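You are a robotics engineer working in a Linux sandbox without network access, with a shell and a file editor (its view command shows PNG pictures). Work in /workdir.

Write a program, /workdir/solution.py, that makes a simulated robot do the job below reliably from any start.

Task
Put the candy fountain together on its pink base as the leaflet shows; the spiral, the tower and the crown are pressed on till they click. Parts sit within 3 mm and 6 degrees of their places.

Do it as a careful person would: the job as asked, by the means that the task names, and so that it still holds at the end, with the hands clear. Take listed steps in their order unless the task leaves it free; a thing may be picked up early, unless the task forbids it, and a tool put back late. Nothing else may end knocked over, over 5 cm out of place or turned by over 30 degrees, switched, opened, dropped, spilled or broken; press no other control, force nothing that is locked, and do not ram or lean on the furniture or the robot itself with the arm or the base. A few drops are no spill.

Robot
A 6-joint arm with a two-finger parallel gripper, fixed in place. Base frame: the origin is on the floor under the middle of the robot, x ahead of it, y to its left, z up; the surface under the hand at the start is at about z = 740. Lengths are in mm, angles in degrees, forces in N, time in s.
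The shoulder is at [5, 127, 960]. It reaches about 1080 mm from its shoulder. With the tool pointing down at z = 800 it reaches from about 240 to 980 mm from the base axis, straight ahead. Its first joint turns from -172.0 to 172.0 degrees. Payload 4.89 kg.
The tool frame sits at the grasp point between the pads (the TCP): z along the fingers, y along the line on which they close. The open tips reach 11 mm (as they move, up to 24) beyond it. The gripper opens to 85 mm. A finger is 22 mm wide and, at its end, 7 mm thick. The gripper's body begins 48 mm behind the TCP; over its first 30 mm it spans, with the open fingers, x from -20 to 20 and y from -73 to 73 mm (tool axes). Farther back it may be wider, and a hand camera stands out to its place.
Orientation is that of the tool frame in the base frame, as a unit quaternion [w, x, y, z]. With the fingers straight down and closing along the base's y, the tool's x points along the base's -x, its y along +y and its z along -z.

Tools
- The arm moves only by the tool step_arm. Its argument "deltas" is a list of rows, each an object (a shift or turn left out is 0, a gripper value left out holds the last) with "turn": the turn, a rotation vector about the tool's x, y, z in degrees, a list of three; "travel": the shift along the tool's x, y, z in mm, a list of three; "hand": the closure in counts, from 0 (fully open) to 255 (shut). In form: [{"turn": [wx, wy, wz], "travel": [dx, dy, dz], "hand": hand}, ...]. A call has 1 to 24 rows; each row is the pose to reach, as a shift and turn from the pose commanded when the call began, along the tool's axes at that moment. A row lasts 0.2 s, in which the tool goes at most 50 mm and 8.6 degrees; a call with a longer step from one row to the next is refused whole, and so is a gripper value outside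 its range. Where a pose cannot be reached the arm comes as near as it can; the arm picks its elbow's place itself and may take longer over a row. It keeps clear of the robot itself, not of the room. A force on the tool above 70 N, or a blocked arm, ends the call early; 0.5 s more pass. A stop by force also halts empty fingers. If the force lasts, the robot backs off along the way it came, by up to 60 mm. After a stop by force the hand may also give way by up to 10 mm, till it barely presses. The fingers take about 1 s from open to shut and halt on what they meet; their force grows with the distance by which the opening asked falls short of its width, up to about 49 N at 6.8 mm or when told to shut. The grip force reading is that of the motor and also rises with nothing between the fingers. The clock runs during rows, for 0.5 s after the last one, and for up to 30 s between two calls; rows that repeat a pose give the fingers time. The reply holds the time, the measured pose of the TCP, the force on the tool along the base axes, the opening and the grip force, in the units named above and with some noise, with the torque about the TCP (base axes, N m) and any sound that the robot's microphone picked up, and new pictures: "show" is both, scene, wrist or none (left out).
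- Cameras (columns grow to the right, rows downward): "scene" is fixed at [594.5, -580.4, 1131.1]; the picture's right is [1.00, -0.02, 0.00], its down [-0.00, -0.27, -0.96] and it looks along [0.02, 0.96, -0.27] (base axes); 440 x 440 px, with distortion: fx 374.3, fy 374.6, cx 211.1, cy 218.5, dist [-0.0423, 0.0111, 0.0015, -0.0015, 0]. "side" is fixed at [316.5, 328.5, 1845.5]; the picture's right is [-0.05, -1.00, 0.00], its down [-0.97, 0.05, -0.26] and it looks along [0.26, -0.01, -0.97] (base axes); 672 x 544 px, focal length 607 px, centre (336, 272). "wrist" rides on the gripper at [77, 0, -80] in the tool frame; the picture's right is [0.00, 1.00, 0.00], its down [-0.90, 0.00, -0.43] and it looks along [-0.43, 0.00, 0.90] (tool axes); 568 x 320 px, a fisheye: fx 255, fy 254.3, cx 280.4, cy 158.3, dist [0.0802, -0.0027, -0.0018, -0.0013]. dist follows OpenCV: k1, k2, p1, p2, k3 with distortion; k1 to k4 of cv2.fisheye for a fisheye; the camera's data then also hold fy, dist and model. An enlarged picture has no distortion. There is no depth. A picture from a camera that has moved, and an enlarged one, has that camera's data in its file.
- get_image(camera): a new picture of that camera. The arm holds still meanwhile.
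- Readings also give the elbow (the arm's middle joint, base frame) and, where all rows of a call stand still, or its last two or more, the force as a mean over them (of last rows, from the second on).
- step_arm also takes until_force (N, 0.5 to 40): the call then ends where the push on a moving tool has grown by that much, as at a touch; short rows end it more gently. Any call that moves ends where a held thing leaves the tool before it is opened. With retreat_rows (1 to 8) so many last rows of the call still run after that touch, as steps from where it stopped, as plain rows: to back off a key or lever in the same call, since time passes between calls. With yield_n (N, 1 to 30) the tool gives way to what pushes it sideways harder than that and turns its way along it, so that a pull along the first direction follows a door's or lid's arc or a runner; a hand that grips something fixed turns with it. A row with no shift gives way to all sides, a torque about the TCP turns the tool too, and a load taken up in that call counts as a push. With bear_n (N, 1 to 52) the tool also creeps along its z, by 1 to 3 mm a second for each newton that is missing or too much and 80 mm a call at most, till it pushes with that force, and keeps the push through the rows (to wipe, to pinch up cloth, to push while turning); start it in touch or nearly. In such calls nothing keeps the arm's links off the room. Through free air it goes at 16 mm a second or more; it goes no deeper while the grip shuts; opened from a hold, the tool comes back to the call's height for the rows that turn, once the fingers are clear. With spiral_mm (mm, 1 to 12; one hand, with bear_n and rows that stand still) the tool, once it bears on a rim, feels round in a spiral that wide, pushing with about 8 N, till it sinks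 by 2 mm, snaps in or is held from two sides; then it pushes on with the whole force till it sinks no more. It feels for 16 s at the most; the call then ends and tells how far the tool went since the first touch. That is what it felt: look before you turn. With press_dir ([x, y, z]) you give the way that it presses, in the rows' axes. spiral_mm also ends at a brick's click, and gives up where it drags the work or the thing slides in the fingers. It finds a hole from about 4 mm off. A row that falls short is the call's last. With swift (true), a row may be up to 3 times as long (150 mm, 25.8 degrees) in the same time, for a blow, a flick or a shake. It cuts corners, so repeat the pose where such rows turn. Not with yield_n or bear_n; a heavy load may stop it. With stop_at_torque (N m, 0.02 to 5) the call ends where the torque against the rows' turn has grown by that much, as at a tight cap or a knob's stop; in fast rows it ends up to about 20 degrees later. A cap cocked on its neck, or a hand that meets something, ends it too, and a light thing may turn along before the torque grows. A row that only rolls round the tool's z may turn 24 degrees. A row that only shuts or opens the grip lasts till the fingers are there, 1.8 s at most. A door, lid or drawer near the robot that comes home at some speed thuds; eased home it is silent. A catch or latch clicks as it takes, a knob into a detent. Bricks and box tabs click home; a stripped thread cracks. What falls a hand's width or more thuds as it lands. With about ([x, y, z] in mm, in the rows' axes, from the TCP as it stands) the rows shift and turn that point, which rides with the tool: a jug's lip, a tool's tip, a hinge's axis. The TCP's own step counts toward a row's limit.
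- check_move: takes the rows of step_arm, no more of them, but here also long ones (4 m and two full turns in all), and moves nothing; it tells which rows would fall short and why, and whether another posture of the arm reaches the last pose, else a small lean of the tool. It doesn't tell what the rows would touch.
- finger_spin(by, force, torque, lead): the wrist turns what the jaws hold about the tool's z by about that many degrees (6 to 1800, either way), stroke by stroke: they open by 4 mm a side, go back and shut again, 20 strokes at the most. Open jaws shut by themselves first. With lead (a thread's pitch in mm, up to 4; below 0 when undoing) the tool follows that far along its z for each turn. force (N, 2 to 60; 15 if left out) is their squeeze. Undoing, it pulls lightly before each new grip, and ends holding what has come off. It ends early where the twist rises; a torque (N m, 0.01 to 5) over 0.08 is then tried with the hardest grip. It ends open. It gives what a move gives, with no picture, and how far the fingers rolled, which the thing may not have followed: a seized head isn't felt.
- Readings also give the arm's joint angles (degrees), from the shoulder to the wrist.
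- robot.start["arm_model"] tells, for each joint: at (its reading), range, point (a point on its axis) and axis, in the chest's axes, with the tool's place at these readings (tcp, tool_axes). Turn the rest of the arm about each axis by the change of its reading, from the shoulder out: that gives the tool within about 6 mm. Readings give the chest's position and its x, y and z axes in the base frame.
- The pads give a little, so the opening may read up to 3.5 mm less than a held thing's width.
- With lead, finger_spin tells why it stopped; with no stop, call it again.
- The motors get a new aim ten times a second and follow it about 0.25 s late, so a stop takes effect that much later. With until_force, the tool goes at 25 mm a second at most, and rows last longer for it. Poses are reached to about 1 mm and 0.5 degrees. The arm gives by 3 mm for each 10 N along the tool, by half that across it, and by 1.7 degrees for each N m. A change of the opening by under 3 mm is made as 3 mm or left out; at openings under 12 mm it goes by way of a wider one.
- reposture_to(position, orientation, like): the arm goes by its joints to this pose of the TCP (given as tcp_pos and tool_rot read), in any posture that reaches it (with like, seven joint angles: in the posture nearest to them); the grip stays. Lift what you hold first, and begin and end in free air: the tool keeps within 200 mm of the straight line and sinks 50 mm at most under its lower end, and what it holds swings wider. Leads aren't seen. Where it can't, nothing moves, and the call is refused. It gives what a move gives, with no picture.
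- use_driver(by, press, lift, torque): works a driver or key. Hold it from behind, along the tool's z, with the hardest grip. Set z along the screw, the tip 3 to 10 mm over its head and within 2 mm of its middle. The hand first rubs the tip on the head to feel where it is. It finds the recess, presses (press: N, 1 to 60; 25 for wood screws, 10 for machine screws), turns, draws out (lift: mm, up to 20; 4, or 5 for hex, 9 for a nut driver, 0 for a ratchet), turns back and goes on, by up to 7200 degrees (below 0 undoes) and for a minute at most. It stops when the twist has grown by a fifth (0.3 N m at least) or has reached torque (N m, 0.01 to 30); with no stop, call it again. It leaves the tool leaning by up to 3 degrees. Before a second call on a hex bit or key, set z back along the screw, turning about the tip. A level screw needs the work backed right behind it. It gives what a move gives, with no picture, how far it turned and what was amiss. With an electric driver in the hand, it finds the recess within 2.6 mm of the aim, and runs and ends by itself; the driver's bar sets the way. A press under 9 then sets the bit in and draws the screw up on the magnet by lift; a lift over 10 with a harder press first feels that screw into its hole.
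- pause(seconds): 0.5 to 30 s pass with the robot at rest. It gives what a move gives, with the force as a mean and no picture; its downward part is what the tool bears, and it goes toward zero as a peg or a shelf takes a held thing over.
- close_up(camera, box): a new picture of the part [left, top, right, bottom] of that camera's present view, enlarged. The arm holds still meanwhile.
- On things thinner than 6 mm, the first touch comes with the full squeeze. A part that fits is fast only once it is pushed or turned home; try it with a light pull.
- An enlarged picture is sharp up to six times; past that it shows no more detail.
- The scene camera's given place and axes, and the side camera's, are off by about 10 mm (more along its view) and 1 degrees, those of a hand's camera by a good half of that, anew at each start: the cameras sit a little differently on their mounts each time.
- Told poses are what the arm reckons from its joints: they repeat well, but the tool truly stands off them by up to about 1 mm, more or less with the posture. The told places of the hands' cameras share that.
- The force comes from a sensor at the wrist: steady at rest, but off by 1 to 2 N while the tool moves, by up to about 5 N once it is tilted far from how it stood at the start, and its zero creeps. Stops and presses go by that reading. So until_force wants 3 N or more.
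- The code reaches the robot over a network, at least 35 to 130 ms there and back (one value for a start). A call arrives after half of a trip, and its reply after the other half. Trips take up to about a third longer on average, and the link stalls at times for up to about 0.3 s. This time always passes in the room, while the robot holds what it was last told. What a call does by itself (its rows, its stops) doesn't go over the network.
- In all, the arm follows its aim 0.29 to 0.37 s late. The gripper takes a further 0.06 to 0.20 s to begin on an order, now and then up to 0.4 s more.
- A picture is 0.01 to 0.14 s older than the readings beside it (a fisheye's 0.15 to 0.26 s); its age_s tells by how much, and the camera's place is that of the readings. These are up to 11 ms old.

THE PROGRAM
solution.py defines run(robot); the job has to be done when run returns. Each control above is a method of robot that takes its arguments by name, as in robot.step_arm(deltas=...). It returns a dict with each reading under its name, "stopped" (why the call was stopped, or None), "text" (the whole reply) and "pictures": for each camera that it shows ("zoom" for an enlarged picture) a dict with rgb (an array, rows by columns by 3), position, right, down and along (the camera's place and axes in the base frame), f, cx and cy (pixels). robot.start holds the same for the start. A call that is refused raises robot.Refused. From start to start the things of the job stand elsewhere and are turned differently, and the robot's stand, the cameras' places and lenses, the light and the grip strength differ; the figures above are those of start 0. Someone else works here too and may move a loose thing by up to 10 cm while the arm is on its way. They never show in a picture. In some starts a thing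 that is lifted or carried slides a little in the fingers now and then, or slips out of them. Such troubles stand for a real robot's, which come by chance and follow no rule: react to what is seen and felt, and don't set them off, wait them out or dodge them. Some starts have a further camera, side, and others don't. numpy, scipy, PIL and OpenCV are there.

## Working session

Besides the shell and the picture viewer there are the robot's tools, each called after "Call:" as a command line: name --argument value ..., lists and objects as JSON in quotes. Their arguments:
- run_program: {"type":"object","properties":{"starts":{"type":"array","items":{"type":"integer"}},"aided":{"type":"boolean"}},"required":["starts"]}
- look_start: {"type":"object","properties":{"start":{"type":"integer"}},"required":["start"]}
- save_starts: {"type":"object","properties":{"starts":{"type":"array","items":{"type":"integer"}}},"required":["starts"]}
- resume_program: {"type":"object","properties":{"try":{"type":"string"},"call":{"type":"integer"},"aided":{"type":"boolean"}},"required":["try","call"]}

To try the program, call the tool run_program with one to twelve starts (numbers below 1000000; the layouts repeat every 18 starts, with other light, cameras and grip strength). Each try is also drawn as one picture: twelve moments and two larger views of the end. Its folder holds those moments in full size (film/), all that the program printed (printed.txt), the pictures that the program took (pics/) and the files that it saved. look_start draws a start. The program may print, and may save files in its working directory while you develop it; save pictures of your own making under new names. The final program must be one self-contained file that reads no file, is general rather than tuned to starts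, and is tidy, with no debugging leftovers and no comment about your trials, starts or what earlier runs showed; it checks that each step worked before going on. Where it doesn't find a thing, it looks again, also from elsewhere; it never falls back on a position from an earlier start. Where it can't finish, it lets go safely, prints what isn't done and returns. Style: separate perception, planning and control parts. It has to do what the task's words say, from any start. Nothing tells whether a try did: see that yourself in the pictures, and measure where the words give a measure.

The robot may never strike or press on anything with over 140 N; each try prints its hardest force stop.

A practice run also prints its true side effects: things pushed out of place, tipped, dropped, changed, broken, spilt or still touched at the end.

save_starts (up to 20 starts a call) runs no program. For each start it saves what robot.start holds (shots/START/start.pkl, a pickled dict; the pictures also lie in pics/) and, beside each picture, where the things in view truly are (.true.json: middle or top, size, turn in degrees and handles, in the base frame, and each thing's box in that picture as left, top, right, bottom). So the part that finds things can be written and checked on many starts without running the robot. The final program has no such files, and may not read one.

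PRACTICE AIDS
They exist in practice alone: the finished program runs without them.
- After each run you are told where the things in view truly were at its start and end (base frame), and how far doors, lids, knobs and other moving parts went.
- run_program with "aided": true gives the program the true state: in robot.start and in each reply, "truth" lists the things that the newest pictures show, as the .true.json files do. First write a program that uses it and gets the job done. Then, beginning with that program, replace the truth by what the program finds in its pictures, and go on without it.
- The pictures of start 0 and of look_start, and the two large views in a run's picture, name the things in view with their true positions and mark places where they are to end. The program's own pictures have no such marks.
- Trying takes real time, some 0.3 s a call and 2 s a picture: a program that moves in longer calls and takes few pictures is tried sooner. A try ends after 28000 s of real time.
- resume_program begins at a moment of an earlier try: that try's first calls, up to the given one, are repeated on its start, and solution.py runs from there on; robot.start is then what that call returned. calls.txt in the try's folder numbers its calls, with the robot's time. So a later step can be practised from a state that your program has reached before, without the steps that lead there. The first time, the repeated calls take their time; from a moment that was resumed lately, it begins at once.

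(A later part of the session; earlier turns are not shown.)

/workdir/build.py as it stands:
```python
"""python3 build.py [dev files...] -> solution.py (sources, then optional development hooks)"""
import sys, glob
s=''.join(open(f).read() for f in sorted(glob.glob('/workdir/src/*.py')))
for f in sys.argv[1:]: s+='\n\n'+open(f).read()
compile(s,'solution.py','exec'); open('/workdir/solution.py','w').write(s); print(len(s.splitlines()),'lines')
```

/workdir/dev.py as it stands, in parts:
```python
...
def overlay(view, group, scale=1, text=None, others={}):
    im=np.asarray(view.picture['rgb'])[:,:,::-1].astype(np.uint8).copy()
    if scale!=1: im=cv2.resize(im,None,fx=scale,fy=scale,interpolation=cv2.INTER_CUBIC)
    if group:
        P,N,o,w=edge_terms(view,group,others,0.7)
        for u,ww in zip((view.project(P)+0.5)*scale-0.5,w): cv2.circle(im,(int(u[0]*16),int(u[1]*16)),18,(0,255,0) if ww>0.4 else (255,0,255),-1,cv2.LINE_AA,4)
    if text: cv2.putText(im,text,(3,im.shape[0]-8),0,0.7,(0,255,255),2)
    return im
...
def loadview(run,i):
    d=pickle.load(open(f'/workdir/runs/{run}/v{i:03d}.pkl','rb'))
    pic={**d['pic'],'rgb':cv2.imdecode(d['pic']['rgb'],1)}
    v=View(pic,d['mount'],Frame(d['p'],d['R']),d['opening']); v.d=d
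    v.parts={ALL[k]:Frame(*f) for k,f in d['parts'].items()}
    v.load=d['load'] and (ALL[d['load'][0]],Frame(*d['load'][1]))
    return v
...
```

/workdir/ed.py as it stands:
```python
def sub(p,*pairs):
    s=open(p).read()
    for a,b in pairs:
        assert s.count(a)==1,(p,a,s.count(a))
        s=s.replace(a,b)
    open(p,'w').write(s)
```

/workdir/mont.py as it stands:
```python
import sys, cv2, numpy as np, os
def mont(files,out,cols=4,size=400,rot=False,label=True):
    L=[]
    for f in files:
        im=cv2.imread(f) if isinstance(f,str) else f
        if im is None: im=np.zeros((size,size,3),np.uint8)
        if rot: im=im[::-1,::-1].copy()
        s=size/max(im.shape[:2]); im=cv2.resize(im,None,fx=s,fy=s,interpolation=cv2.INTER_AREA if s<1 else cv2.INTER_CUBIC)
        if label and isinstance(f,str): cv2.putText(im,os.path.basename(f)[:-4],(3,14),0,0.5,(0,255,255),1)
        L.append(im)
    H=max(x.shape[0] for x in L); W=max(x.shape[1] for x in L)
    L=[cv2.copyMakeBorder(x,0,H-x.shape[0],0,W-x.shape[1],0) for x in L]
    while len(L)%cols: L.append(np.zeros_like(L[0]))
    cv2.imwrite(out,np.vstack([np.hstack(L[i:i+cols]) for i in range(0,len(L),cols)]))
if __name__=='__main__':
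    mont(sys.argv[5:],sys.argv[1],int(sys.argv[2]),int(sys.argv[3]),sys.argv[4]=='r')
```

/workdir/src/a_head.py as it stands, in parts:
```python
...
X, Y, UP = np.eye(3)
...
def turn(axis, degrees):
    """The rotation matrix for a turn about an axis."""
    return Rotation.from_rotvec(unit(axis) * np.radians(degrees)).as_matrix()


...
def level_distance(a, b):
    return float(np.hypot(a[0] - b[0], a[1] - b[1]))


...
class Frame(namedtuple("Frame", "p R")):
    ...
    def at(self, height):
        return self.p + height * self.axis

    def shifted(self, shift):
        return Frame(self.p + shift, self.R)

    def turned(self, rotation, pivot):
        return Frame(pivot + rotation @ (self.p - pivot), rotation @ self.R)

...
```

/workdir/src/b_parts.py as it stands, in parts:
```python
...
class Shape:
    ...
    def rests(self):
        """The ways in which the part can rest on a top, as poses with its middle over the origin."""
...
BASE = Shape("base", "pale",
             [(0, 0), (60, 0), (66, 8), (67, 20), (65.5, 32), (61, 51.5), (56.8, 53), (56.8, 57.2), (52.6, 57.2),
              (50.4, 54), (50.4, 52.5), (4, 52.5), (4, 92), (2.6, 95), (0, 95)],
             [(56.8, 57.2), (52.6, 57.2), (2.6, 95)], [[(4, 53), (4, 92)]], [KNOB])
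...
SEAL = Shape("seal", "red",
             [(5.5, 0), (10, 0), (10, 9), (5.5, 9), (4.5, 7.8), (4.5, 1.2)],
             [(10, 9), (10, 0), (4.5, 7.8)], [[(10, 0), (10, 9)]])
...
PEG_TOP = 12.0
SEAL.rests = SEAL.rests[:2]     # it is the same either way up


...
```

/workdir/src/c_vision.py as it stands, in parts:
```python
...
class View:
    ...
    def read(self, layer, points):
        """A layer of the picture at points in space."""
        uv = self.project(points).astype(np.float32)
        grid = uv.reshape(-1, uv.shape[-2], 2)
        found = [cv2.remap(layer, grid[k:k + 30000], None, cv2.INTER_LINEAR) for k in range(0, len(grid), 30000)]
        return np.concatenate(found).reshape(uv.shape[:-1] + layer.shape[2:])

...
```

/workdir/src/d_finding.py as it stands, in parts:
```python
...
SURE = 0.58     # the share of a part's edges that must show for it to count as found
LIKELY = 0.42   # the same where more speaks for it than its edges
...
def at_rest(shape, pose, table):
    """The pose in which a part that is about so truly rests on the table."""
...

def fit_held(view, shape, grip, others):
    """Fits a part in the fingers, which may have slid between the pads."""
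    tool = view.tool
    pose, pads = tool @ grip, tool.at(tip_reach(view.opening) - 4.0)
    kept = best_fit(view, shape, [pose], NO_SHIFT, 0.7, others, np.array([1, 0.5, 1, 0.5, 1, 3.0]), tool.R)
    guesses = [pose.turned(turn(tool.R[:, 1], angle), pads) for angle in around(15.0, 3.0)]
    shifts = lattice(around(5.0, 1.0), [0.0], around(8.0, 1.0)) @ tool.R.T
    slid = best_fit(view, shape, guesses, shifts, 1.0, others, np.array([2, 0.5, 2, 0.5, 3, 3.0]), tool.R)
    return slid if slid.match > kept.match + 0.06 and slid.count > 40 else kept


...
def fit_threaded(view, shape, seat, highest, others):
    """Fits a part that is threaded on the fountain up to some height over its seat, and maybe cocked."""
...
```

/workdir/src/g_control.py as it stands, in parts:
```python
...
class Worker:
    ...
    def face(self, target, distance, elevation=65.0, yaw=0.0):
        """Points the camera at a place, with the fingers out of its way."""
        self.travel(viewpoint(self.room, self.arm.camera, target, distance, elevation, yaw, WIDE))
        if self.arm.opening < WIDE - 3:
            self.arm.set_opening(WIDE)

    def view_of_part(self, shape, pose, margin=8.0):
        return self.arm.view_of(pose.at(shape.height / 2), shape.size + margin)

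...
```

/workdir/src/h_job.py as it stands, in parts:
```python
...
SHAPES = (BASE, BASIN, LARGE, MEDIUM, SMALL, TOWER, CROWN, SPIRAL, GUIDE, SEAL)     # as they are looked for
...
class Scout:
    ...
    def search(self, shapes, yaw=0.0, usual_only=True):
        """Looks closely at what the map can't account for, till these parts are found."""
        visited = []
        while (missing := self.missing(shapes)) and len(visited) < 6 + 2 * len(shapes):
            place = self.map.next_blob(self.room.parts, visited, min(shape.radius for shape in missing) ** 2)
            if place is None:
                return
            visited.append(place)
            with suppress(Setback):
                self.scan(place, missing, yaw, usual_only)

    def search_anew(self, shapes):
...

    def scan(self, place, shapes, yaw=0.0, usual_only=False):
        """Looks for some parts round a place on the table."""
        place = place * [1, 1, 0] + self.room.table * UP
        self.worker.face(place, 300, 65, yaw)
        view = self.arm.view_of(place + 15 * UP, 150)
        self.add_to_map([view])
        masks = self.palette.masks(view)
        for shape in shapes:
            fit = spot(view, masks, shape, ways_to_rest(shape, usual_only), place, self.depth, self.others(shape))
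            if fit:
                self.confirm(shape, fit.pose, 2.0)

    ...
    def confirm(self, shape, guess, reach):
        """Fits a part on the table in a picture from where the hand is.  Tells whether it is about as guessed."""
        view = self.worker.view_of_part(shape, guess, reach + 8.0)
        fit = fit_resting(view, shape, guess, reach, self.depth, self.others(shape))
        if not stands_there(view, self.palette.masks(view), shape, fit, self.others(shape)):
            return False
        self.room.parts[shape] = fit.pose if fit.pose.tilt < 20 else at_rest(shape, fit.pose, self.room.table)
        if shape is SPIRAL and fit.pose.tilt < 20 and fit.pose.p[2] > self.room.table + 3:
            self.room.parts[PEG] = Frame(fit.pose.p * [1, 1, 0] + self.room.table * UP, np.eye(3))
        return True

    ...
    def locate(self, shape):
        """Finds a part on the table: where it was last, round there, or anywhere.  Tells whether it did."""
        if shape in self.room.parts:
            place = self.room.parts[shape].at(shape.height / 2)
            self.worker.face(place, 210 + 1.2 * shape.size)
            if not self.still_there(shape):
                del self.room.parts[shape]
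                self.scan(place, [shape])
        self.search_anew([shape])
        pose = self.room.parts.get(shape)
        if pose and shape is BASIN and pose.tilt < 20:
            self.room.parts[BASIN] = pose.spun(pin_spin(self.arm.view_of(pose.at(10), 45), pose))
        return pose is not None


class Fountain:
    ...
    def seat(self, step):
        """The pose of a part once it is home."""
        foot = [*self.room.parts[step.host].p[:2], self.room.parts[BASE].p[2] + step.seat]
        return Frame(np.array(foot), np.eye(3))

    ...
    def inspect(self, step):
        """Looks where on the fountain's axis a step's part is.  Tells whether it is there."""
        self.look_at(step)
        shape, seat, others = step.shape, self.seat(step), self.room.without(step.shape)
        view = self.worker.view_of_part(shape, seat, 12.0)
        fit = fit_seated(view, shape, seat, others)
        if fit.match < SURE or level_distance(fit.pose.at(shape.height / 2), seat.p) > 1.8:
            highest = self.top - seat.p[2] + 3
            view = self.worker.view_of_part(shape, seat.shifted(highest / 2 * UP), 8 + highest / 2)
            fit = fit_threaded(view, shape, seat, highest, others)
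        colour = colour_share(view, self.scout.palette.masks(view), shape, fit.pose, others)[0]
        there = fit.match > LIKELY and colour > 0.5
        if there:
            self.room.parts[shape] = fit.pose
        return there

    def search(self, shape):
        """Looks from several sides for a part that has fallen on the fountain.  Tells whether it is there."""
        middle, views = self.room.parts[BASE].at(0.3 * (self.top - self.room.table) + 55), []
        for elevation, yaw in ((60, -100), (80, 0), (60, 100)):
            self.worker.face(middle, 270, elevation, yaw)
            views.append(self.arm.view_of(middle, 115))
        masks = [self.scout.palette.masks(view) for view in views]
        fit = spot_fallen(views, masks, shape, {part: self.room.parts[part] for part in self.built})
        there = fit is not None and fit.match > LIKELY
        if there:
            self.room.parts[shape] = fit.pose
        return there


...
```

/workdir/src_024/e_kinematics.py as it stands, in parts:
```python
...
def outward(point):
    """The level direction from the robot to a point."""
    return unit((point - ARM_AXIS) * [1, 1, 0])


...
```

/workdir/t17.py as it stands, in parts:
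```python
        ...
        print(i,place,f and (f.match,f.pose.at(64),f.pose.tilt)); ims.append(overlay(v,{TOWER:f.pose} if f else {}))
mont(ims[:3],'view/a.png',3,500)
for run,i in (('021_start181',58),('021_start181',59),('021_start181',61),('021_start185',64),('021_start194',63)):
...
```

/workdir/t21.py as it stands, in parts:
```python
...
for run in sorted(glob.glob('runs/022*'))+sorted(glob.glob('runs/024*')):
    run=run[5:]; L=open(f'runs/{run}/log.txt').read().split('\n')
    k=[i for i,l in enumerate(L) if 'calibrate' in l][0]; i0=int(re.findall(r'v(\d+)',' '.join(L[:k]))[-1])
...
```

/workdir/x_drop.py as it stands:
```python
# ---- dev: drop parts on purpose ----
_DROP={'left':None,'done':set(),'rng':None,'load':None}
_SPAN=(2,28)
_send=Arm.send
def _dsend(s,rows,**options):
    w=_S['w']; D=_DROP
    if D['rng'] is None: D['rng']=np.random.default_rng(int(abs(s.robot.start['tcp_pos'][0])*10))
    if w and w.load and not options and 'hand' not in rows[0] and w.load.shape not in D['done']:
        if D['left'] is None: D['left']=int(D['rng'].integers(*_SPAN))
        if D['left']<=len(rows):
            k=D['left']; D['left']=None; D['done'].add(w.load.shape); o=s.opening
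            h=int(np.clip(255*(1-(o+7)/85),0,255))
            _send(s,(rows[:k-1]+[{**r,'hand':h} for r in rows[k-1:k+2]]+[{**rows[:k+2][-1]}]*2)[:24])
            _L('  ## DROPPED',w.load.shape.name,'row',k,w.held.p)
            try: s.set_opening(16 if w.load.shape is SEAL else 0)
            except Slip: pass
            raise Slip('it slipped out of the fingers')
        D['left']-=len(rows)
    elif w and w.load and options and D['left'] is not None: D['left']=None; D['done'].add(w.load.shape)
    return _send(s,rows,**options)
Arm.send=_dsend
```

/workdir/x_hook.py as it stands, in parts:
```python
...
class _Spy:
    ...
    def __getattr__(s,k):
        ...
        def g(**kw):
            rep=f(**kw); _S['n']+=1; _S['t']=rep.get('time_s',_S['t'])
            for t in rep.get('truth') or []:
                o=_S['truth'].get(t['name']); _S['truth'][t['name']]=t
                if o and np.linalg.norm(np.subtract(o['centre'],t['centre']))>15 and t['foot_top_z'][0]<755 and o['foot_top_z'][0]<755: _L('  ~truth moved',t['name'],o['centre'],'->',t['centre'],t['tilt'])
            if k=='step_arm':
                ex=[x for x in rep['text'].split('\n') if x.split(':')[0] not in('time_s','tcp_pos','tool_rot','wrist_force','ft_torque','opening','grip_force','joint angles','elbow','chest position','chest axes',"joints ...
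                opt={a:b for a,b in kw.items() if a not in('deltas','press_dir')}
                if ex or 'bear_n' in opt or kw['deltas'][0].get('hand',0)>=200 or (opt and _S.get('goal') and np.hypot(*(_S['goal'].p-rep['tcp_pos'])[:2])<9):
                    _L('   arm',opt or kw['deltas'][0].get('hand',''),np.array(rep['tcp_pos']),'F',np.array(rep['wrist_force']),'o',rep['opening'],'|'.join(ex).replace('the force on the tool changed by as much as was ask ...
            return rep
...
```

```bash
cd /workdir && python3 - <<'E'
from ed import sub
sub('src/h_job.py',
("""        if fit.match < SURE or level_distance(fit.pose.at(shape.height / 2), seat.p) > 1.8:
            highest = self.top - seat.p[2] + 3
            view = self.worker.view_of_part(shape, seat.shifted(highest / 2 * UP), 8 + highest / 2)
            fit = fit_threaded(view, shape, seat, highest, others)
""","""        off_axis = level_distance(fit.pose.at(shape.height / 2), seat.p) > 1.8
        if fit.match < SURE or off_axis:
            highest = self.top - seat.p[2] + 3
            view = self.worker.view_of_part(shape, seat.shifted(highest / 2 * UP), 8 + highest / 2)
            threaded = fit_threaded(view, shape, seat, highest, others)
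            fit = threaded if off_axis or threaded.match > fit.match + 0.05 else fit
"""),
("""                del self.room.parts[shape]
                self.scan(place, [shape])
""","""                del self.room.parts[shape]
            for yaw in (0, 80, -80):
                if shape not in self.room.parts:
                    self.scan(place, [shape], yaw)
"""),
("""            visited.append(place)
            with suppress(Setback):
                self.scan(place, missing, yaw, usual_only)
""","""            visited.append(place)
            self.scan(place, missing, yaw, usual_only)
"""),
("""    def scan(self, place, shapes, yaw=0.0, usual_only=False):
        \"\"\"Looks for some parts round a place on the table.\"\"\"
        place = place * [1, 1, 0] + self.room.table * UP
        self.worker.face(place, 300, 65, yaw)
""","""    def scan(self, place, shapes, yaw, usual_only=False):
        \"\"\"Looks for some parts round a place on the table, if the arm can get a view of it.\"\"\"
        place = place * [1, 1, 0] + self.room.table * UP
        try:
            self.worker.face(place, 300, 65, yaw)
        except Setback:
            return
"""),
("""        self.room.parts[shape] = fit.pose if fit.pose.tilt < 20 else at_rest(shape, fit.pose, self.room.table)
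""","""        pose = righted(shape, fit.pose)
        self.room.parts[shape] = pose if pose.tilt < 20 else at_rest(shape, pose, self.room.table)
"""),
("""        there = fit is not None and fit.match > LIKELY
        if there:
            self.room.parts[shape] = fit.pose
""","""        there = fit is not None and fit.match > LIKELY
        if there:
            self.room.parts[shape] = righted(shape, fit.pose)
"""))
sub('src/d_finding.py',
('''def fit_held(view''','''def righted(shape, pose):
    """The seal is the same either way up, so its top is taken to be the face that looks up or toward the robot."""
    if shape is SEAL and pose.axis @ (UP - 0.3 * outward(pose.p)) < 0:
        return pose.turned(turn(pose.R[:, 0], 180), pose.at(shape.height / 2))
    return pose


def fit_held(view'''))
sub('src/b_parts.py',("SEAL.rests = SEAL.rests[:2]     # it is the same either way up\n","SEAL.rests = SEAL.rests[:2]     # it is the same either way up\n"))
E
cat > t23.py <<'E'
import glob,re,collections,numpy as np
D=collections.defaultdict(list)
for f in glob.glob('runs/02[1-9]*/log.txt'):
    for m in re.finditer(r'(fit_seated|fit_held) (\D+?) m=([\d.]+) n=(\d+).*err \[(.*?)\]',open(f).read()):
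        e=np.array(m[5].split(),float)
        if np.linalg.norm(e)<3: D[m[1],m[2]].append(float(m[3]))
for k in sorted(D): print(k,len(D[k]),np.sort(D[k])[:6],np.median(D[k]))
E
python3 t23.py
```

```text
('fit_held', 'basin') 33 [0.78 0.82 0.85 0.85 0.87 0.88] 0.93
('fit_held', 'crown') 12 [0.77 0.79 0.8  0.8  0.81 0.81] 0.815
('fit_held', 'guide') 11 [0.84 0.85 0.86 0.87 0.87 0.87] 0.87
('fit_held', 'large tier') 58 [0.77 0.79 0.79 0.79 0.79 0.79] 0.83
('fit_held', 'medium tier') 68 [0.77 0.78 0.78 0.79 0.79 0.79] 0.82
('fit_held', 'seal') 26 [0.72 0.76 0.77 0.77 0.78 0.8 ] 0.86
('fit_held', 'small tier') 12 [0.83 0.83 0.83 0.84 0.84 0.85] 0.855
('fit_held', 'spiral') 27 [0.57 0.57 0.61 0.61 0.62 0.63] 0.67
('fit_held', 'tower') 45 [0.64 0.67 0.67 0.71 0.72 0.72] 0.81
('fit_seated', 'basin') 31 [0.81 0.82 0.83 0.84 0.84 0.84] 0.87
('fit_seated', 'crown') 19 [0.79 0.79 0.8  0.8  0.8  0.8 ] 0.82
('fit_seated', 'guide') 11 [0.86 0.86 0.86 0.87 0.88 0.88] 0.88
('fit_seated', 'large tier') 16 [0.55 0.57 0.58 0.59 0.6  0.61] 0.62
('fit_seated', 'medium tier') 11 [0.7  0.71 0.71 0.72 0.73 0.73] 0.73
('fit_seated', 'seal') 25 [0.9  0.91 0.91 0.92 0.92 0.92] 0.94
('fit_seated', 'small tier') 11 [0.73 0.74 0.74 0.75 0.77 0.78] 0.78
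('fit_seated', 'spiral') 24 [0.56 0.58 0.59 0.61 0.61 0.61] 0.645
('fit_seated', 'tower') 28 [0.65 0.67 0.68 0.69 0.69 0.72] 0.75
```

```bash
cd /workdir && python3 - <<'E'
from ed import sub
sub('src/h_job.py',
("""        pose = righted(shape, fit.pose)
        self.room.parts[shape] = pose if pose.tilt < 20 else at_rest(shape, pose, self.room.table)
""","""        self.room.parts[shape] = fit.pose if fit.pose.tilt < 20 else at_rest(shape, fit.pose, self.room.table)
"""),
("self.confirm(shape, fit.pose, 2.0)","self.confirm(shape, righted(shape, fit.pose), 2.0)"))
E
python3 build.py x_hook.py x_drop.py
```

```text
2089 lines
```

Call:
run_program --starts '[234,241,243,244,245,246,249,250]' --aided true

```text
start 234: the program ran to its end; ended at 851 s after 485 calls; force stops 0; side effects: none; picture: runs/030_start234/film.png
truly, at the start (base frame, mm): fountain base middle [583.0, 382.0, 787.0], turned -45.0 degrees; fountain basin middle [480.0, 559.0, 758.0], turned 36.0 degrees; spindle seal middle [411.0, 379.0, 744.0], turned 42.0 degrees; large tier middle [745.0, 261.0, 756.0], turned -36.0 degrees; medium tier middle [672.0, 109.0, 754.0], turned -77.0 degrees; small tier middle [840.0, 120.0, 753.0], turned 133.0 degrees; spiral guide middle [853.0, 309.0, 748.0], turned -9.0 degrees; spiral feeder middle [278.0, 519.0, 808.0], turned -27.0 degrees; fountain tower middle [445.0, 789.0, 765.0], turned 75.0 degrees; fountain crown middle [936.0, 165.0, 756.0], turned -4.0 degrees
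truly, at the end (base frame, mm): fountain base middle [583.0, 382.0, 787.0], turned -45.0 degrees; fountain basin middle [586.0, 384.0, 810.0], turned 3.0 degrees; spindle seal middle [586.0, 385.0, 813.0], turned 59.0 degrees; large tier middle [586.0, 384.0, 841.0], turned -21.0 degrees; medium tier middle [586.0, 384.0, 869.0], turned -35.0 degrees; small tier middle [585.0, 384.0, 894.0], turned 171.0 degrees; spiral guide middle [586.0, 384.0, 924.0], turned 16.0 degrees; spiral feeder middle [586.0, 385.0, 873.0], turned -59.0 degrees; fountain tower middle [586.0, 384.0, 859.0], turned 3.0 degrees; fountain crown middle [586.0, 384.0, 930.0], turned 37.0 degrees; leaflet middle [745.0, 662.0, 873.0], turned -42.0 degrees; drying peg middle [278.0, 518.0, 753.0], turned -27.0 degrees
Basin: it slipped out of the fingers.
Seal: it slipped out of the fingers.
Spiral: it slipped out of the fingers.
Tower: it slipped out of the fingers.
Large tier: it slipped out of the fingers.
Large tier: the fingers didn't close on it.
Medium tier: it slipped out of the fingers.
Small tier: it slipped out of the fingers.
Guide: it slipped out of the fingers.
Crown: it slipped out of the fingers.
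The fountain is put together.

start 241: the program ran to its end; ended at 2438 s after 1093 calls; force stops 0; side effects: none; picture: runs/030_start241/film.png
truly, at the start (base frame, mm): fountain base middle [355.0, 479.0, 787.0], turned 46.0 degrees; fountain basin middle [474.0, 615.0, 758.0], turned 135.0 degrees; spindle seal middle [490.0, 395.0, 744.0], turned 131.0 degrees; large tier middle [620.0, 469.0, 756.0], turned -94.0 degrees; medium tier middle [725.0, 279.0, 754.0], turned 172.0 degrees; small tier middle [814.0, 383.0, 753.0], turned 62.0 degrees; spiral guide middle [790.0, 181.0, 748.0], turned 116.0 degrees; spiral feeder middle [231.0, 611.0, 808.0], turned -75.0 degrees; fountain tower middle [399.0, 770.0, 765.0], turned 119.0 degrees; fountain crown middle [907.0, 208.0, 756.0], turned -90.0 degrees
truly, at the end (base frame, mm): fountain base middle [355.0, 479.0, 787.0], turned 46.0 degrees; fountain basin middle [352.0, 481.0, 810.0], turned 130.0 degrees; spindle seal middle [352.0, 482.0, 813.0], turned 143.0 degrees; large tier middle [352.0, 481.0, 841.0], turned -62.0 degrees; medium tier middle [352.0, 482.0, 869.0], turned -123.0 degrees; small tier middle [352.0, 482.0, 894.0], turned 105.0 degrees; spiral guide middle [352.0, 482.0, 924.0], turned 167.0 degrees; spiral feeder middle [352.0, 482.0, 873.0], turned 155.0 degrees; fountain tower middle [352.0, 481.0, 859.0], turned 58.0 degrees; fountain crown middle [352.0, 481.0, 930.0], turned -53.0 degrees; drying peg middle [231.0, 611.0, 753.0], turned -75.0 degrees
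Basin: it slipped out of the fingers.
Seal: it slipped out of the fingers.
Seal: the fingers met something on their way to it.
Seal: the fingers met something on their way to it.
Seal: the fingers met something on their way to it.
Seal: the fingers met something on their way to it.
Seal: the fingers met something on their way to it.
Seal: the fingers met something on their way to it.
Seal: the fingers met something on their way to it.
Seal: the fingers met something on their way to it.
Seal: the fingers met something on their way to it.
Spiral: it slipped out of the fingers.
Spiral: it slipped out of the fingers.
Tower: it slipped out of the fingers.
Large tier: it slipped out of the fingers.
Medium tier: it slipped out of the fingers.
Medium tier: it slipped out of the fingers.
Small tier: it slipped out of the fingers.
Guide: it slipped out of the fingers.
Crown: it slipped out of the fingers.
The fountain is put together.

start 243: the program ran to its end; ended at 788 s after 422 calls; force stops 0; side effects: none; picture: runs/030_start243/film.png
truly, at the start (base frame, mm): fountain base middle [589.0, 372.0, 787.0], turned -43.0 degrees; fountain basin middle [429.0, 497.0, 758.0], turned 45.0 degrees; spindle seal middle [238.0, 511.0, 744.0], turned 171.0 degrees; large tier middle [737.0, 289.0, 756.0], turned -132.0 degrees; medium tier middle [613.0, 173.0, 754.0], turned 167.0 degrees; small tier middle [860.0, 119.0, 753.0], turned -20.0 degrees; spiral guide middle [729.0, 129.0, 748.0], turned 110.0 degrees; spiral feeder middle [299.0, 609.0, 808.0], turned -39.0 degrees; fountain tower middle [399.0, 699.0, 765.0], turned 143.0 degrees; fountain crown middle [697.0, 28.0, 756.0], turned -55.0 degrees; drying peg middle [299.0, 609.0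, 753.0], turned -39.0 degrees
truly, at the end (base frame, mm): 
Basin: it slipped out of the fingers.
Seal: it slipped out of the fingers.
Spiral: it slipped out of the fingers.
Tower: it slipped out of the fingers.
Large tier: it slipped out of the fingers.
Medium tier: it slipped out of the fingers.
Small tier: it slipped out of the fingers.
Guide: it slipped out of the fingers.
Guide: there is no place to set the guide down.
Guide: there is no place to set the guide down.
Guide: there is no place to set the guide down.
Guide: there is no place to set the guide down.
Guide: there is no place to set the guide down.
Guide: there is no place to set the guide down.
Guide: there is no place to set the guide down.
Guide: there is no place to set the guide down.
Guide: there is no place to set the guide down.
Guide: there is no place to set the guide down.
Guide: there is no place to set the guide down.
Guide: there is no place to set the guide down.
Guide: there is no place to set the guide down.
Guide: there is no place to set the guide down.
Not done, and not on the fountain: guide, crown

start 244: the program ran to its end; ended at 1583 s after 619 calls; force stops 0; side effects: none; picture: runs/030_start244/film.png
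truly, at the start (base frame, mm): fountain base middle [487.0, 451.0, 787.0], turned -135.0 degrees; fountain basin middle [343.0, 312.0, 758.0], turned -152.0 degrees; spindle seal middle [298.0, 635.0, 744.0], turned 145.0 degrees; large tier middle [648.0, 300.0, 756.0], turned 58.0 degrees; medium tier middle [712.0, 147.0, 754.0], turned 66.0 degrees; small tier middle [479.0, 202.0, 753.0], turned 95.0 degrees; spiral guide middle [611.0, 97.0, 748.0], turned 54.0 degrees; spiral feeder middle [268.0, 459.0, 808.0], turned -32.0 degrees; fountain tower middle [444.0, 749.0, 765.0], turned -142.0 degrees; fountain crown middle [670.0, -5.0, 756.0], turned 130.0 degrees; drying peg middle [268.0, 459.0, 753.0], turned -32.0 degrees
truly, at the end (base frame, mm): fountain base middle [487.0, 451.0, 787.0], turned -135.0 degrees; fountain basin middle [402.0, 364.0, 775.0], turned -148.0 degrees; spindle seal middle [298.0, 635.0, 744.0], turned 145.0 degrees; large tier middle [648.0, 300.0, 756.0], turned 58.0 degrees; medium tier middle [712.0, 147.0, 754.0], turned 66.0 degrees; small tier middle [479.0, 202.0, 753.0], turned 95.0 degrees; spiral guide middle [611.0, 97.0, 748.0], turned 54.0 degrees; spiral feeder middle [268.0, 459.0, 808.0], turned -32.0 degrees; fountain tower middle [444.0, 749.0, 765.0], turned -142.0 degrees; fountain crown middle [670.0, -5.0, 756.0], turned 130.0 degrees; leaflet middle [726.0, 563.0, 873.0], turned -45.0 degrees; drying peg middle [268.0, 459.0, 753.0], turned -32.0 degrees
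Basin: it slipped out of the fingers.
Basin: it wasn't found.
Basin: it wasn't found.
Basin: it wasn't found.
Basin: it wasn't found.
Basin: it wasn't found.
Basin: it wasn't found.
Basin: it wasn't found.
Basin: it wasn't found.
Basin: it wasn't found.
Basin: it wasn't found.
Basin: it wasn't found.
Basin: it wasn't found.
Basin: it wasn't found.
Basin: it wasn't found.
Basin: it wasn't found.
Not done, and not on the fountain: basin, seal, spiral, tower, large tier, medium tier, small tier, guide, crown

start 245: the program ran to its end; ended at 706 s after 406 calls; force stops 0; side effects: none; picture: runs/030_start245/film.png
truly, at the start (base frame, mm): fountain base middle [574.0, 507.0, 787.0], turned -47.0 degrees; fountain basin middle [380.0, 584.0, 758.0], turned -165.0 degrees; spindle seal middle [229.0, 641.0, 744.0], turned 126.0 degrees; large tier middle [791.0, 431.0, 756.0], turned -29.0 degrees; medium tier middle [649.0, 358.0, 754.0], turned -36.0 degrees; small tier middle [803.0, 152.0, 753.0], turned -155.0 degrees; spiral guide middle [486.0, 401.0, 748.0], turned 58.0 degrees; spiral feeder middle [311.0, 743.0, 808.0], turned -44.0 degrees; fountain tower middle [315.0, 861.0, 765.0], turned 39.0 degrees; fountain crown middle [876.0, 295.0, 756.0], turned -56.0 degrees
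truly, at the end (base frame, mm): 
Basin: it slipped out of the fingers.
Seal: it slipped out of the fingers.
Seal: it slipped out of the fingers.
Spiral: it slipped out of the fingers.
Tower: it slipped out of the fingers.
Large tier: it slipped out of the fingers.
Medium tier: it slipped out of the fingers.
Medium tier: the fingers can't get at it.
Medium tier: the fingers can't get at it.
Medium tier: the fingers can't get at it.
Medium tier: the fingers can't get at it.
Medium tier: the fingers can't get at it.
Medium tier: the fingers can't get at it.
Medium tier: the fingers can't get at it.
Medium tier: the fingers can't get at it.
Medium tier: the fingers can't get at it.
Medium tier: the fingers can't get at it.
Medium tier: the fingers can't get at it.
Medium tier: the fingers can't get at it.
Medium tier: the fingers can't get at it.
Medium tier: the fingers can't get at it.
Medium tier: the fingers can't get at it.
Not done, and not on the fountain: medium tier, small tier, guide, crown

start 246: the program ran to its end; ended at 1960 s after 852 calls; force stops 0; side effects: none; picture: runs/030_start246/film.png
truly, at the start (base frame, mm): fountain base middle [589.0, 385.0, 787.0], turned -149.0 degrees; fountain basin middle [481.0, 570.0, 758.0], turned -40.0 degrees; spindle seal middle [520.0, 252.0, 744.0], turned -53.0 degrees; large tier middle [764.0, 290.0, 756.0], turned -53.0 degrees; medium tier middle [654.0, 212.0, 754.0], turned -44.0 degrees; small tier middle [795.0, 86.0, 753.0], turned 160.0 degrees; spiral guide middle [699.0, 112.0, 748.0], turned -122.0 degrees; spiral feeder middle [389.0, 674.0, 808.0], turned -26.0 degrees; fountain tower middle [323.0, 449.0, 765.0], turned 111.0 degrees; fountain crown middle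 [860.0, 172.0, 756.0], turned 129.0 degrees; drying peg middle [389.0, 674.0, 753.0], turned -26.0 degrees
truly, at the end (base frame, mm): fountain base middle [589.0, 385.0, 787.0], turned -149.0 degrees; fountain basin middle [590.0, 381.0, 810.0], turned -65.0 degrees; spindle seal middle [591.0, 381.0, 813.0], turned -30.0 degrees; large tier middle [671.0, 340.0, 801.0], turned -55.0 degrees; medium tier middle [654.0, 212.0, 754.0], turned -44.0 degrees; small tier middle [795.0, 86.0, 753.0], turned 160.0 degrees; spiral guide middle [699.0, 112.0, 748.0], turned -122.0 degrees; spiral feeder middle [591.0, 381.0, 873.0], turned 3.0 degrees; fountain tower middle [590.0, 381.0, 859.0], turned -61.0 degrees; fountain crown middle [860.0, 172.0, 756.0], turned 129.0 degrees; leaflet middle [851.0, 535.0, 873.0], turned -56.0 degrees
Basin: it slipped out of the fingers.
Seal: it slipped out of the fingers.
Spiral: it slipped out of the fingers.
Large tier: it slipped out of the fingers.
Large tier: it wasn't found.
Large tier: it wasn't found.
Large tier: it wasn't found.
Large tier: it wasn't found.
Large tier: it wasn't found.
Large tier: it wasn't found.
Large tier: it wasn't found.
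Large tier: it wasn't found.
Large tier: it wasn't found.
Large tier: it wasn't found.
Large tier: it wasn't found.
Large tier: it wasn't found.
Large tier: it wasn't found.
Large tier: it wasn't found.
Large tier: it wasn't found.
Not done, and not on the fountain: large tier, medium tier, small tier, guide, crown

start 249: the program ran to its end; ended at 1868 s after 799 calls; force stops 0; side effects: none; picture: runs/030_start249/film.png
truly, at the start (base frame, mm): fountain base middle [552.0, 423.0, 787.0], turned -50.0 degrees; fountain basin middle [450.0, 602.0, 758.0], turned -51.0 degrees; spindle seal middle [445.0, 361.0, 744.0], turned 141.0 degrees; large tier middle [669.0, 298.0, 756.0], turned -20.0 degrees; medium tier middle [742.0, 51.0, 754.0], turned -58.0 degrees; small tier middle [511.0, 236.0, 753.0], turned -75.0 degrees; spiral guide middle [812.0, 200.0, 748.0], turned -77.0 degrees; spiral feeder middle [249.0, 589.0, 808.0], turned -42.0 degrees; fountain tower middle [345.0, 389.0, 765.0], turned -178.0 degrees; fountain crown middle [885.0, 312.0, 756.0], turned 87.0 degrees; drying peg middle [249.0, 589.0, 753.0], turned -42.0 degrees
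truly, at the end (base frame, mm): fountain base middle [552.0, 423.0, 787.0], turned -50.0 degrees; fountain basin middle [555.0, 426.0, 810.0], turned -66.0 degrees; spindle seal middle [556.0, 426.0, 813.0], turned -151.0 degrees; large tier middle [612.0, 356.0, 801.0], turned 11.0 degrees; medium tier middle [742.0, 51.0, 754.0], turned -58.0 degrees; small tier middle [511.0, 236.0, 753.0], turned -75.0 degrees; spiral guide middle [812.0, 200.0, 748.0], turned -77.0 degrees; spiral feeder middle [555.0, 426.0, 873.0], turned -96.0 degrees; fountain tower middle [555.0, 426.0, 859.0], turned -128.0 degrees; fountain crown middle [885.0, 312.0, 756.0], turned 87.0 degrees; leaflet middle [758.0, 653.0, 873.0], turned -46.0 degrees
Basin: it slipped out of the fingers.
Seal: it slipped out of the fingers.
Spiral: it slipped out of the fingers.
Tower: it slipped out of the fingers.
Large tier: it slipped out of the fingers.
Large tier: it wasn't found.
Large tier: it wasn't found.
Large tier: it wasn't found.
Large tier: it wasn't found.
Large tier: it wasn't found.
Large tier: it wasn't found.
Large tier: it wasn't found.
Large tier: it wasn't found.
Large tier: it wasn't found.
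Large tier: it wasn't found.
Large tier: it wasn't found.
Large tier: it wasn't found.
Large tier: it wasn't found.
Large tier: it wasn't found.
Large tier: it wasn't found.
Not done, and not on the fountain: large tier, medium tier, small tier, guide, crown

start 250: the program ran to its end; ended at 836 s after 472 calls; force stops 0; side effects: none; picture: runs/030_start250/film.png
truly, at the start (base frame, mm): fountain base middle [588.0, 618.0, 787.0], turned -21.0 degrees; fountain basin middle [397.0, 695.0, 758.0], turned -47.0 degrees; spindle seal middle [528.0, 491.0, 744.0], turned -42.0 degrees; large tier middle [728.0, 481.0, 756.0], turned -55.0 degrees; medium tier middle [611.0, 398.0, 754.0], turned -46.0 degrees; small tier middle [774.0, 273.0, 753.0], turned 82.0 degrees; spiral guide middle [584.0, 250.0, 748.0], turned -124.0 degrees; spiral feeder middle [249.0, 778.0, 808.0], turned -53.0 degrees; fountain tower middle [325.0, 563.0, 765.0], turned -54.0 degrees; fountain crown middle [515.0, 346.0, 756.0], turned -98.0 degrees
truly, at the end (base frame, mm): fountain base middle [588.0, 618.0, 787.0], turned -21.0 degrees; fountain basin middle [590.0, 622.0, 810.0], turned -53.0 degrees; spindle seal middle [590.0, 622.0, 813.0], turned -125.0 degrees; large tier middle [590.0, 623.0, 841.0], turned -42.0 degrees; medium tier middle [590.0, 622.0, 869.0], turned -16.0 degrees; small tier middle [591.0, 621.0, 894.0], turned 100.0 degrees; spiral guide middle [590.0, 622.0, 924.0], turned -98.0 degrees; spiral feeder middle [590.0, 622.0, 873.0], turned 3.0 degrees; fountain tower middle [590.0, 622.0, 859.0], turned 118.0 degrees; fountain crown middle [590.0, 622.0, 930.0], turned -93.0 degrees; leaflet middle [813.0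, 725.0, 873.0], turned -49.0 degrees
Basin: it slipped out of the fingers.
Seal: it slipped out of the fingers.
Spiral: it slipped out of the fingers.
Tower: it slipped out of the fingers.
Large tier: it slipped out of the fingers.
Medium tier: it slipped out of the fingers.
Small tier: it slipped out of the fingers.
Guide: it slipped out of the fingers.
Crown: it slipped out of the fingers.
The fountain is put together.
```

```bash
cd /workdir && cat > t20.py <<'E'
from dev import *
import re,sys
ims=[]
for run,part,pat in (('030_start243','guide','fit_resting guide'),('030_start244','basin','fallen'),('030_start245','medium tier','fit_resting medium'),('030_start246','large tier','fallen'),('030_start249','large tier','fallen'),('030_start241','seal','fallen')):
    L=open(f'runs/{run}/log.txt').read(); k=L.index('DROPPED '+part); print(L[k:L.index('\n',k)])
    i=int(re.findall(r'v(\d+) '+pat,L[k:])[1])
    for j in ((i,i+1) if pat=='fallen' else (i-1,i)):
        v=loadview(run,j); ims.append(cv2.resize(overlay(v,{},text=run[-3:]),(330,330)))
    t=[t for n,t in v.d['truth'].items() if part in n and 'base' not in n][0]; print(run,i,t['centre'],t['tilt'],t['foot_top_z'],'dist',round(level_distance(t['centre'],v.parts[BASE].p)))
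cv2.imwrite('view/a.png',np.vstack([np.hstack(ims[k:k+4]) for k in range(0,12,4)]))
E
python3 t20.py; grep -A200 "DROPPED seal" runs/030_start241/log.txt | grep "fallen\|grasp\|until" | cut -c1-170 | head -24
```

```text
DROPPED guide row 4 [657.2 257.  839.9]
030_start243 124 [672.0, 229.0, 788.0] 0 [780.0, 796.0] dist 167
DROPPED basin row 14 [456.6 418.9 874.8]
030_start244 74 [402.0, 364.0, 775.0] 22 [723.0, 826.0] dist 122
DROPPED medium tier row 18 [598.8 467.4 962. ]
030_start245 119 [649.0, 358.0, 795.0] 0 [780.0, 809.0] dist 168
DROPPED large tier row 11 [699.2 325.4 919.7]
030_start246 140 [671.0, 340.0, 801.0] 69 [729.0, 873.0] dist 90
DROPPED large tier row 13 [631.7 341.7 941.7]
030_start249 121 [612.0, 356.0, 801.0] 69 [717.0, 885.0] dist 90
DROPPED seal row 19 [352.7 481.3 846.7]
030_start241 94 [372.0, 469.0, 800.0] 0 [795.0, 804.0] dist 23
[175   343s]   v73 fallen seal m=0.91 n=140 [371.1 469.5 803.8] tilt 179.9 err [-0.8 -0.5 -0.7] tt 0 9s
[175   343s]   grasp w20 play2.2 re0 pitch 0 slant 0 gap 1.9 [371.1 469.5 820.6] 2.4s
[179   368s]    arm {'until_force': 4.0} [371.3 469.7 832.9] F [ 0.2 -1.   0.9] o 24.3 stopped in row 12: TOUCH
[224   467s]   v94 fallen seal m=0.92 n=141 [370.8 468.6 803.8] tilt 179.8 err [-1.2 -0.4 -0.7] tt 0 8s
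[224   467s]   grasp w20 play6.0 re0 pitch 0 slant 0 gap 1.9 [370.8 468.6 820.7] 2.7s
[227   485s]    arm {'until_force': 4.0} [371.5 468.6 833.3] F [ 0.4 -0.8  1.4] o 32.3 stopped in row 13: TOUCH
[272   584s]   v115 fallen seal m=0.92 n=139 [370.8 468.5 803.9] tilt 179.8 err [-1.2 -0.5 -0.6] tt 0 9s
[272   584s]   grasp w20 play6.0 re0 pitch 0 slant 0 gap 2.0 [370.8 468.5 820.8] 3.4s
[276   611s]    arm {'until_force': 4.0} [371.5 468.3 833.2] F [-0.1 -0.8  1.7] o 31.5 stopped in row 13: TOUCH
[323   722s]   v136 fallen seal m=0.91 n=141 [370.8 468.5 804. ] tilt 179.8 err [-1.2 -0.5 -0.5] tt 0 14s
[323   722s]   grasp w20 play6.0 re0 pitch 0 slant 0 gap 1.9 [370.7 468.5 820.9] 4.9s
[326   739s]    arm {'until_force': 4.0} [370.6 468.6 833.5] F [ 0.4 -0.4  1.3] o 31.5 stopped in row 13: TOUCH
[372   844s]   v157 fallen seal m=0.81 n=139 [370.6 468.4 803.8] tilt 179.7 err [-1.4 -0.6 -0.7] tt 0 18s
[372   844s]   grasp w20 play2.2 re0 pitch 0 slant 0 gap 1.4 [364.5 471.9 820.6] 6.4s
[375   863s]    arm {'until_force': 4.0} [365.  471.8 832.9] F [ 0.6 -0.5  1.3] o 24.3 stopped in row 13: TOUCH
[420   964s]   v178 fallen seal m=0.91 n=140 [370.8 468.6 803.8] tilt 179.8 err [-1.2 -0.4 -0.7] tt 0 10s
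[420   964s]   grasp w20 play6.0 re0 pitch 0 slant 0 gap 1.8 [370.8 468.6 820.6] 2.5s
[424   988s]    arm {'until_force': 4.0} [370.7 468.5 833.6] F [ 0.9 -1.1  1.5] o 31.9 stopped in row 12: TOUCH
[471  1097s]   v199 fallen seal m=0.92 n=140 [370.7 468.3 804.3] tilt 179.6 err [-1.3 -0.7 -0.2] tt 0 10s
[471  1097s]   grasp w20 play2.2 re0 pitch 0 slant 0 gap 1.8 [376.8 464.8 821.2] 3.5s
[475  1124s]    arm {'until_force': 4.0} [377.9 465.6 829.7] F [1.6 0.1 0.6] o 24.3 stopped in row 15: TOUCH
```

View /workdir/view/a.png

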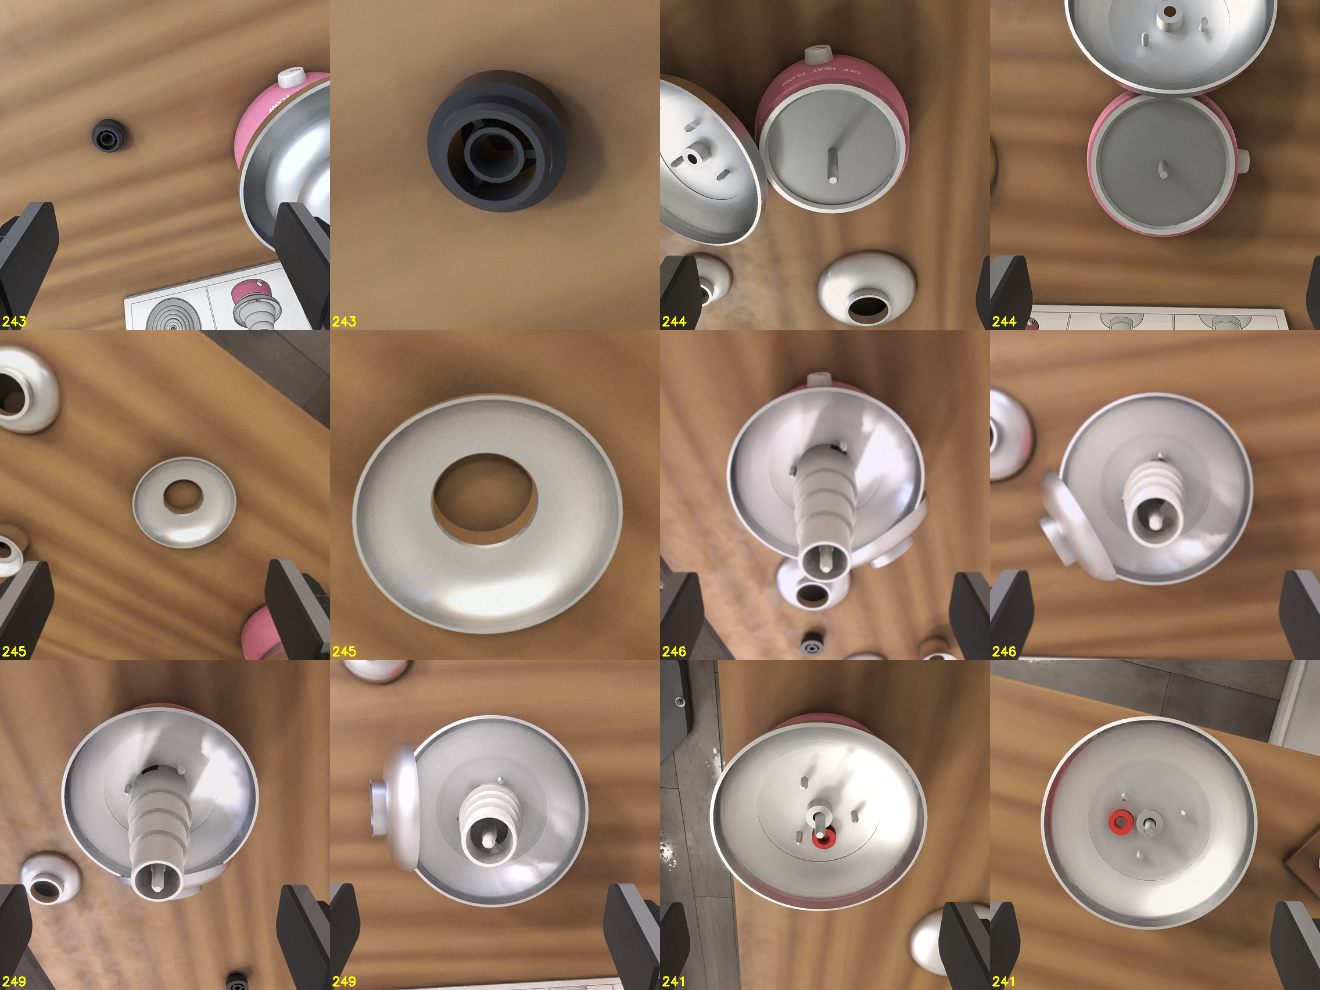

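```bash
cd /workdir && python3 - <<'E'
from dev import *
for s in SHAPES: print(s.name,round(s.balance,1),[round(r.tilt) for r in s.rests])
E
grep -n "def plan_set_down" -A28 src/f_planning.py | head -5
```

```text
base 26.4 [0, 85, 97, 103, 145]
basin 12.8 [0, 180]
large tier 16.4 [0, 180]
medium tier 14.8 [0, 180]
small tier 13.4 [0, 129, 180]
tower 46.1 [0, 90, 97, 180]
crown 16.0 [0, 76, 180]
spiral 41.1 [0, 90]
guide 9.0 [0, 90, 180]
seal 4.5 [0, 90]
246:def plan_set_down(room, places, step, tool, opening, load):
247-    """The tool's pose for setting a load down close by, upright if the grip allows, so that it is easier to take."""
248-    held = tool @ load.grip
249-    upright = angle_between(load.grip.axis, -UP) < 52
250-    rest = min(step.shape.rests, key=lambda pose: abs(pose.tilt - (0 if upright else held.tilt)))
```

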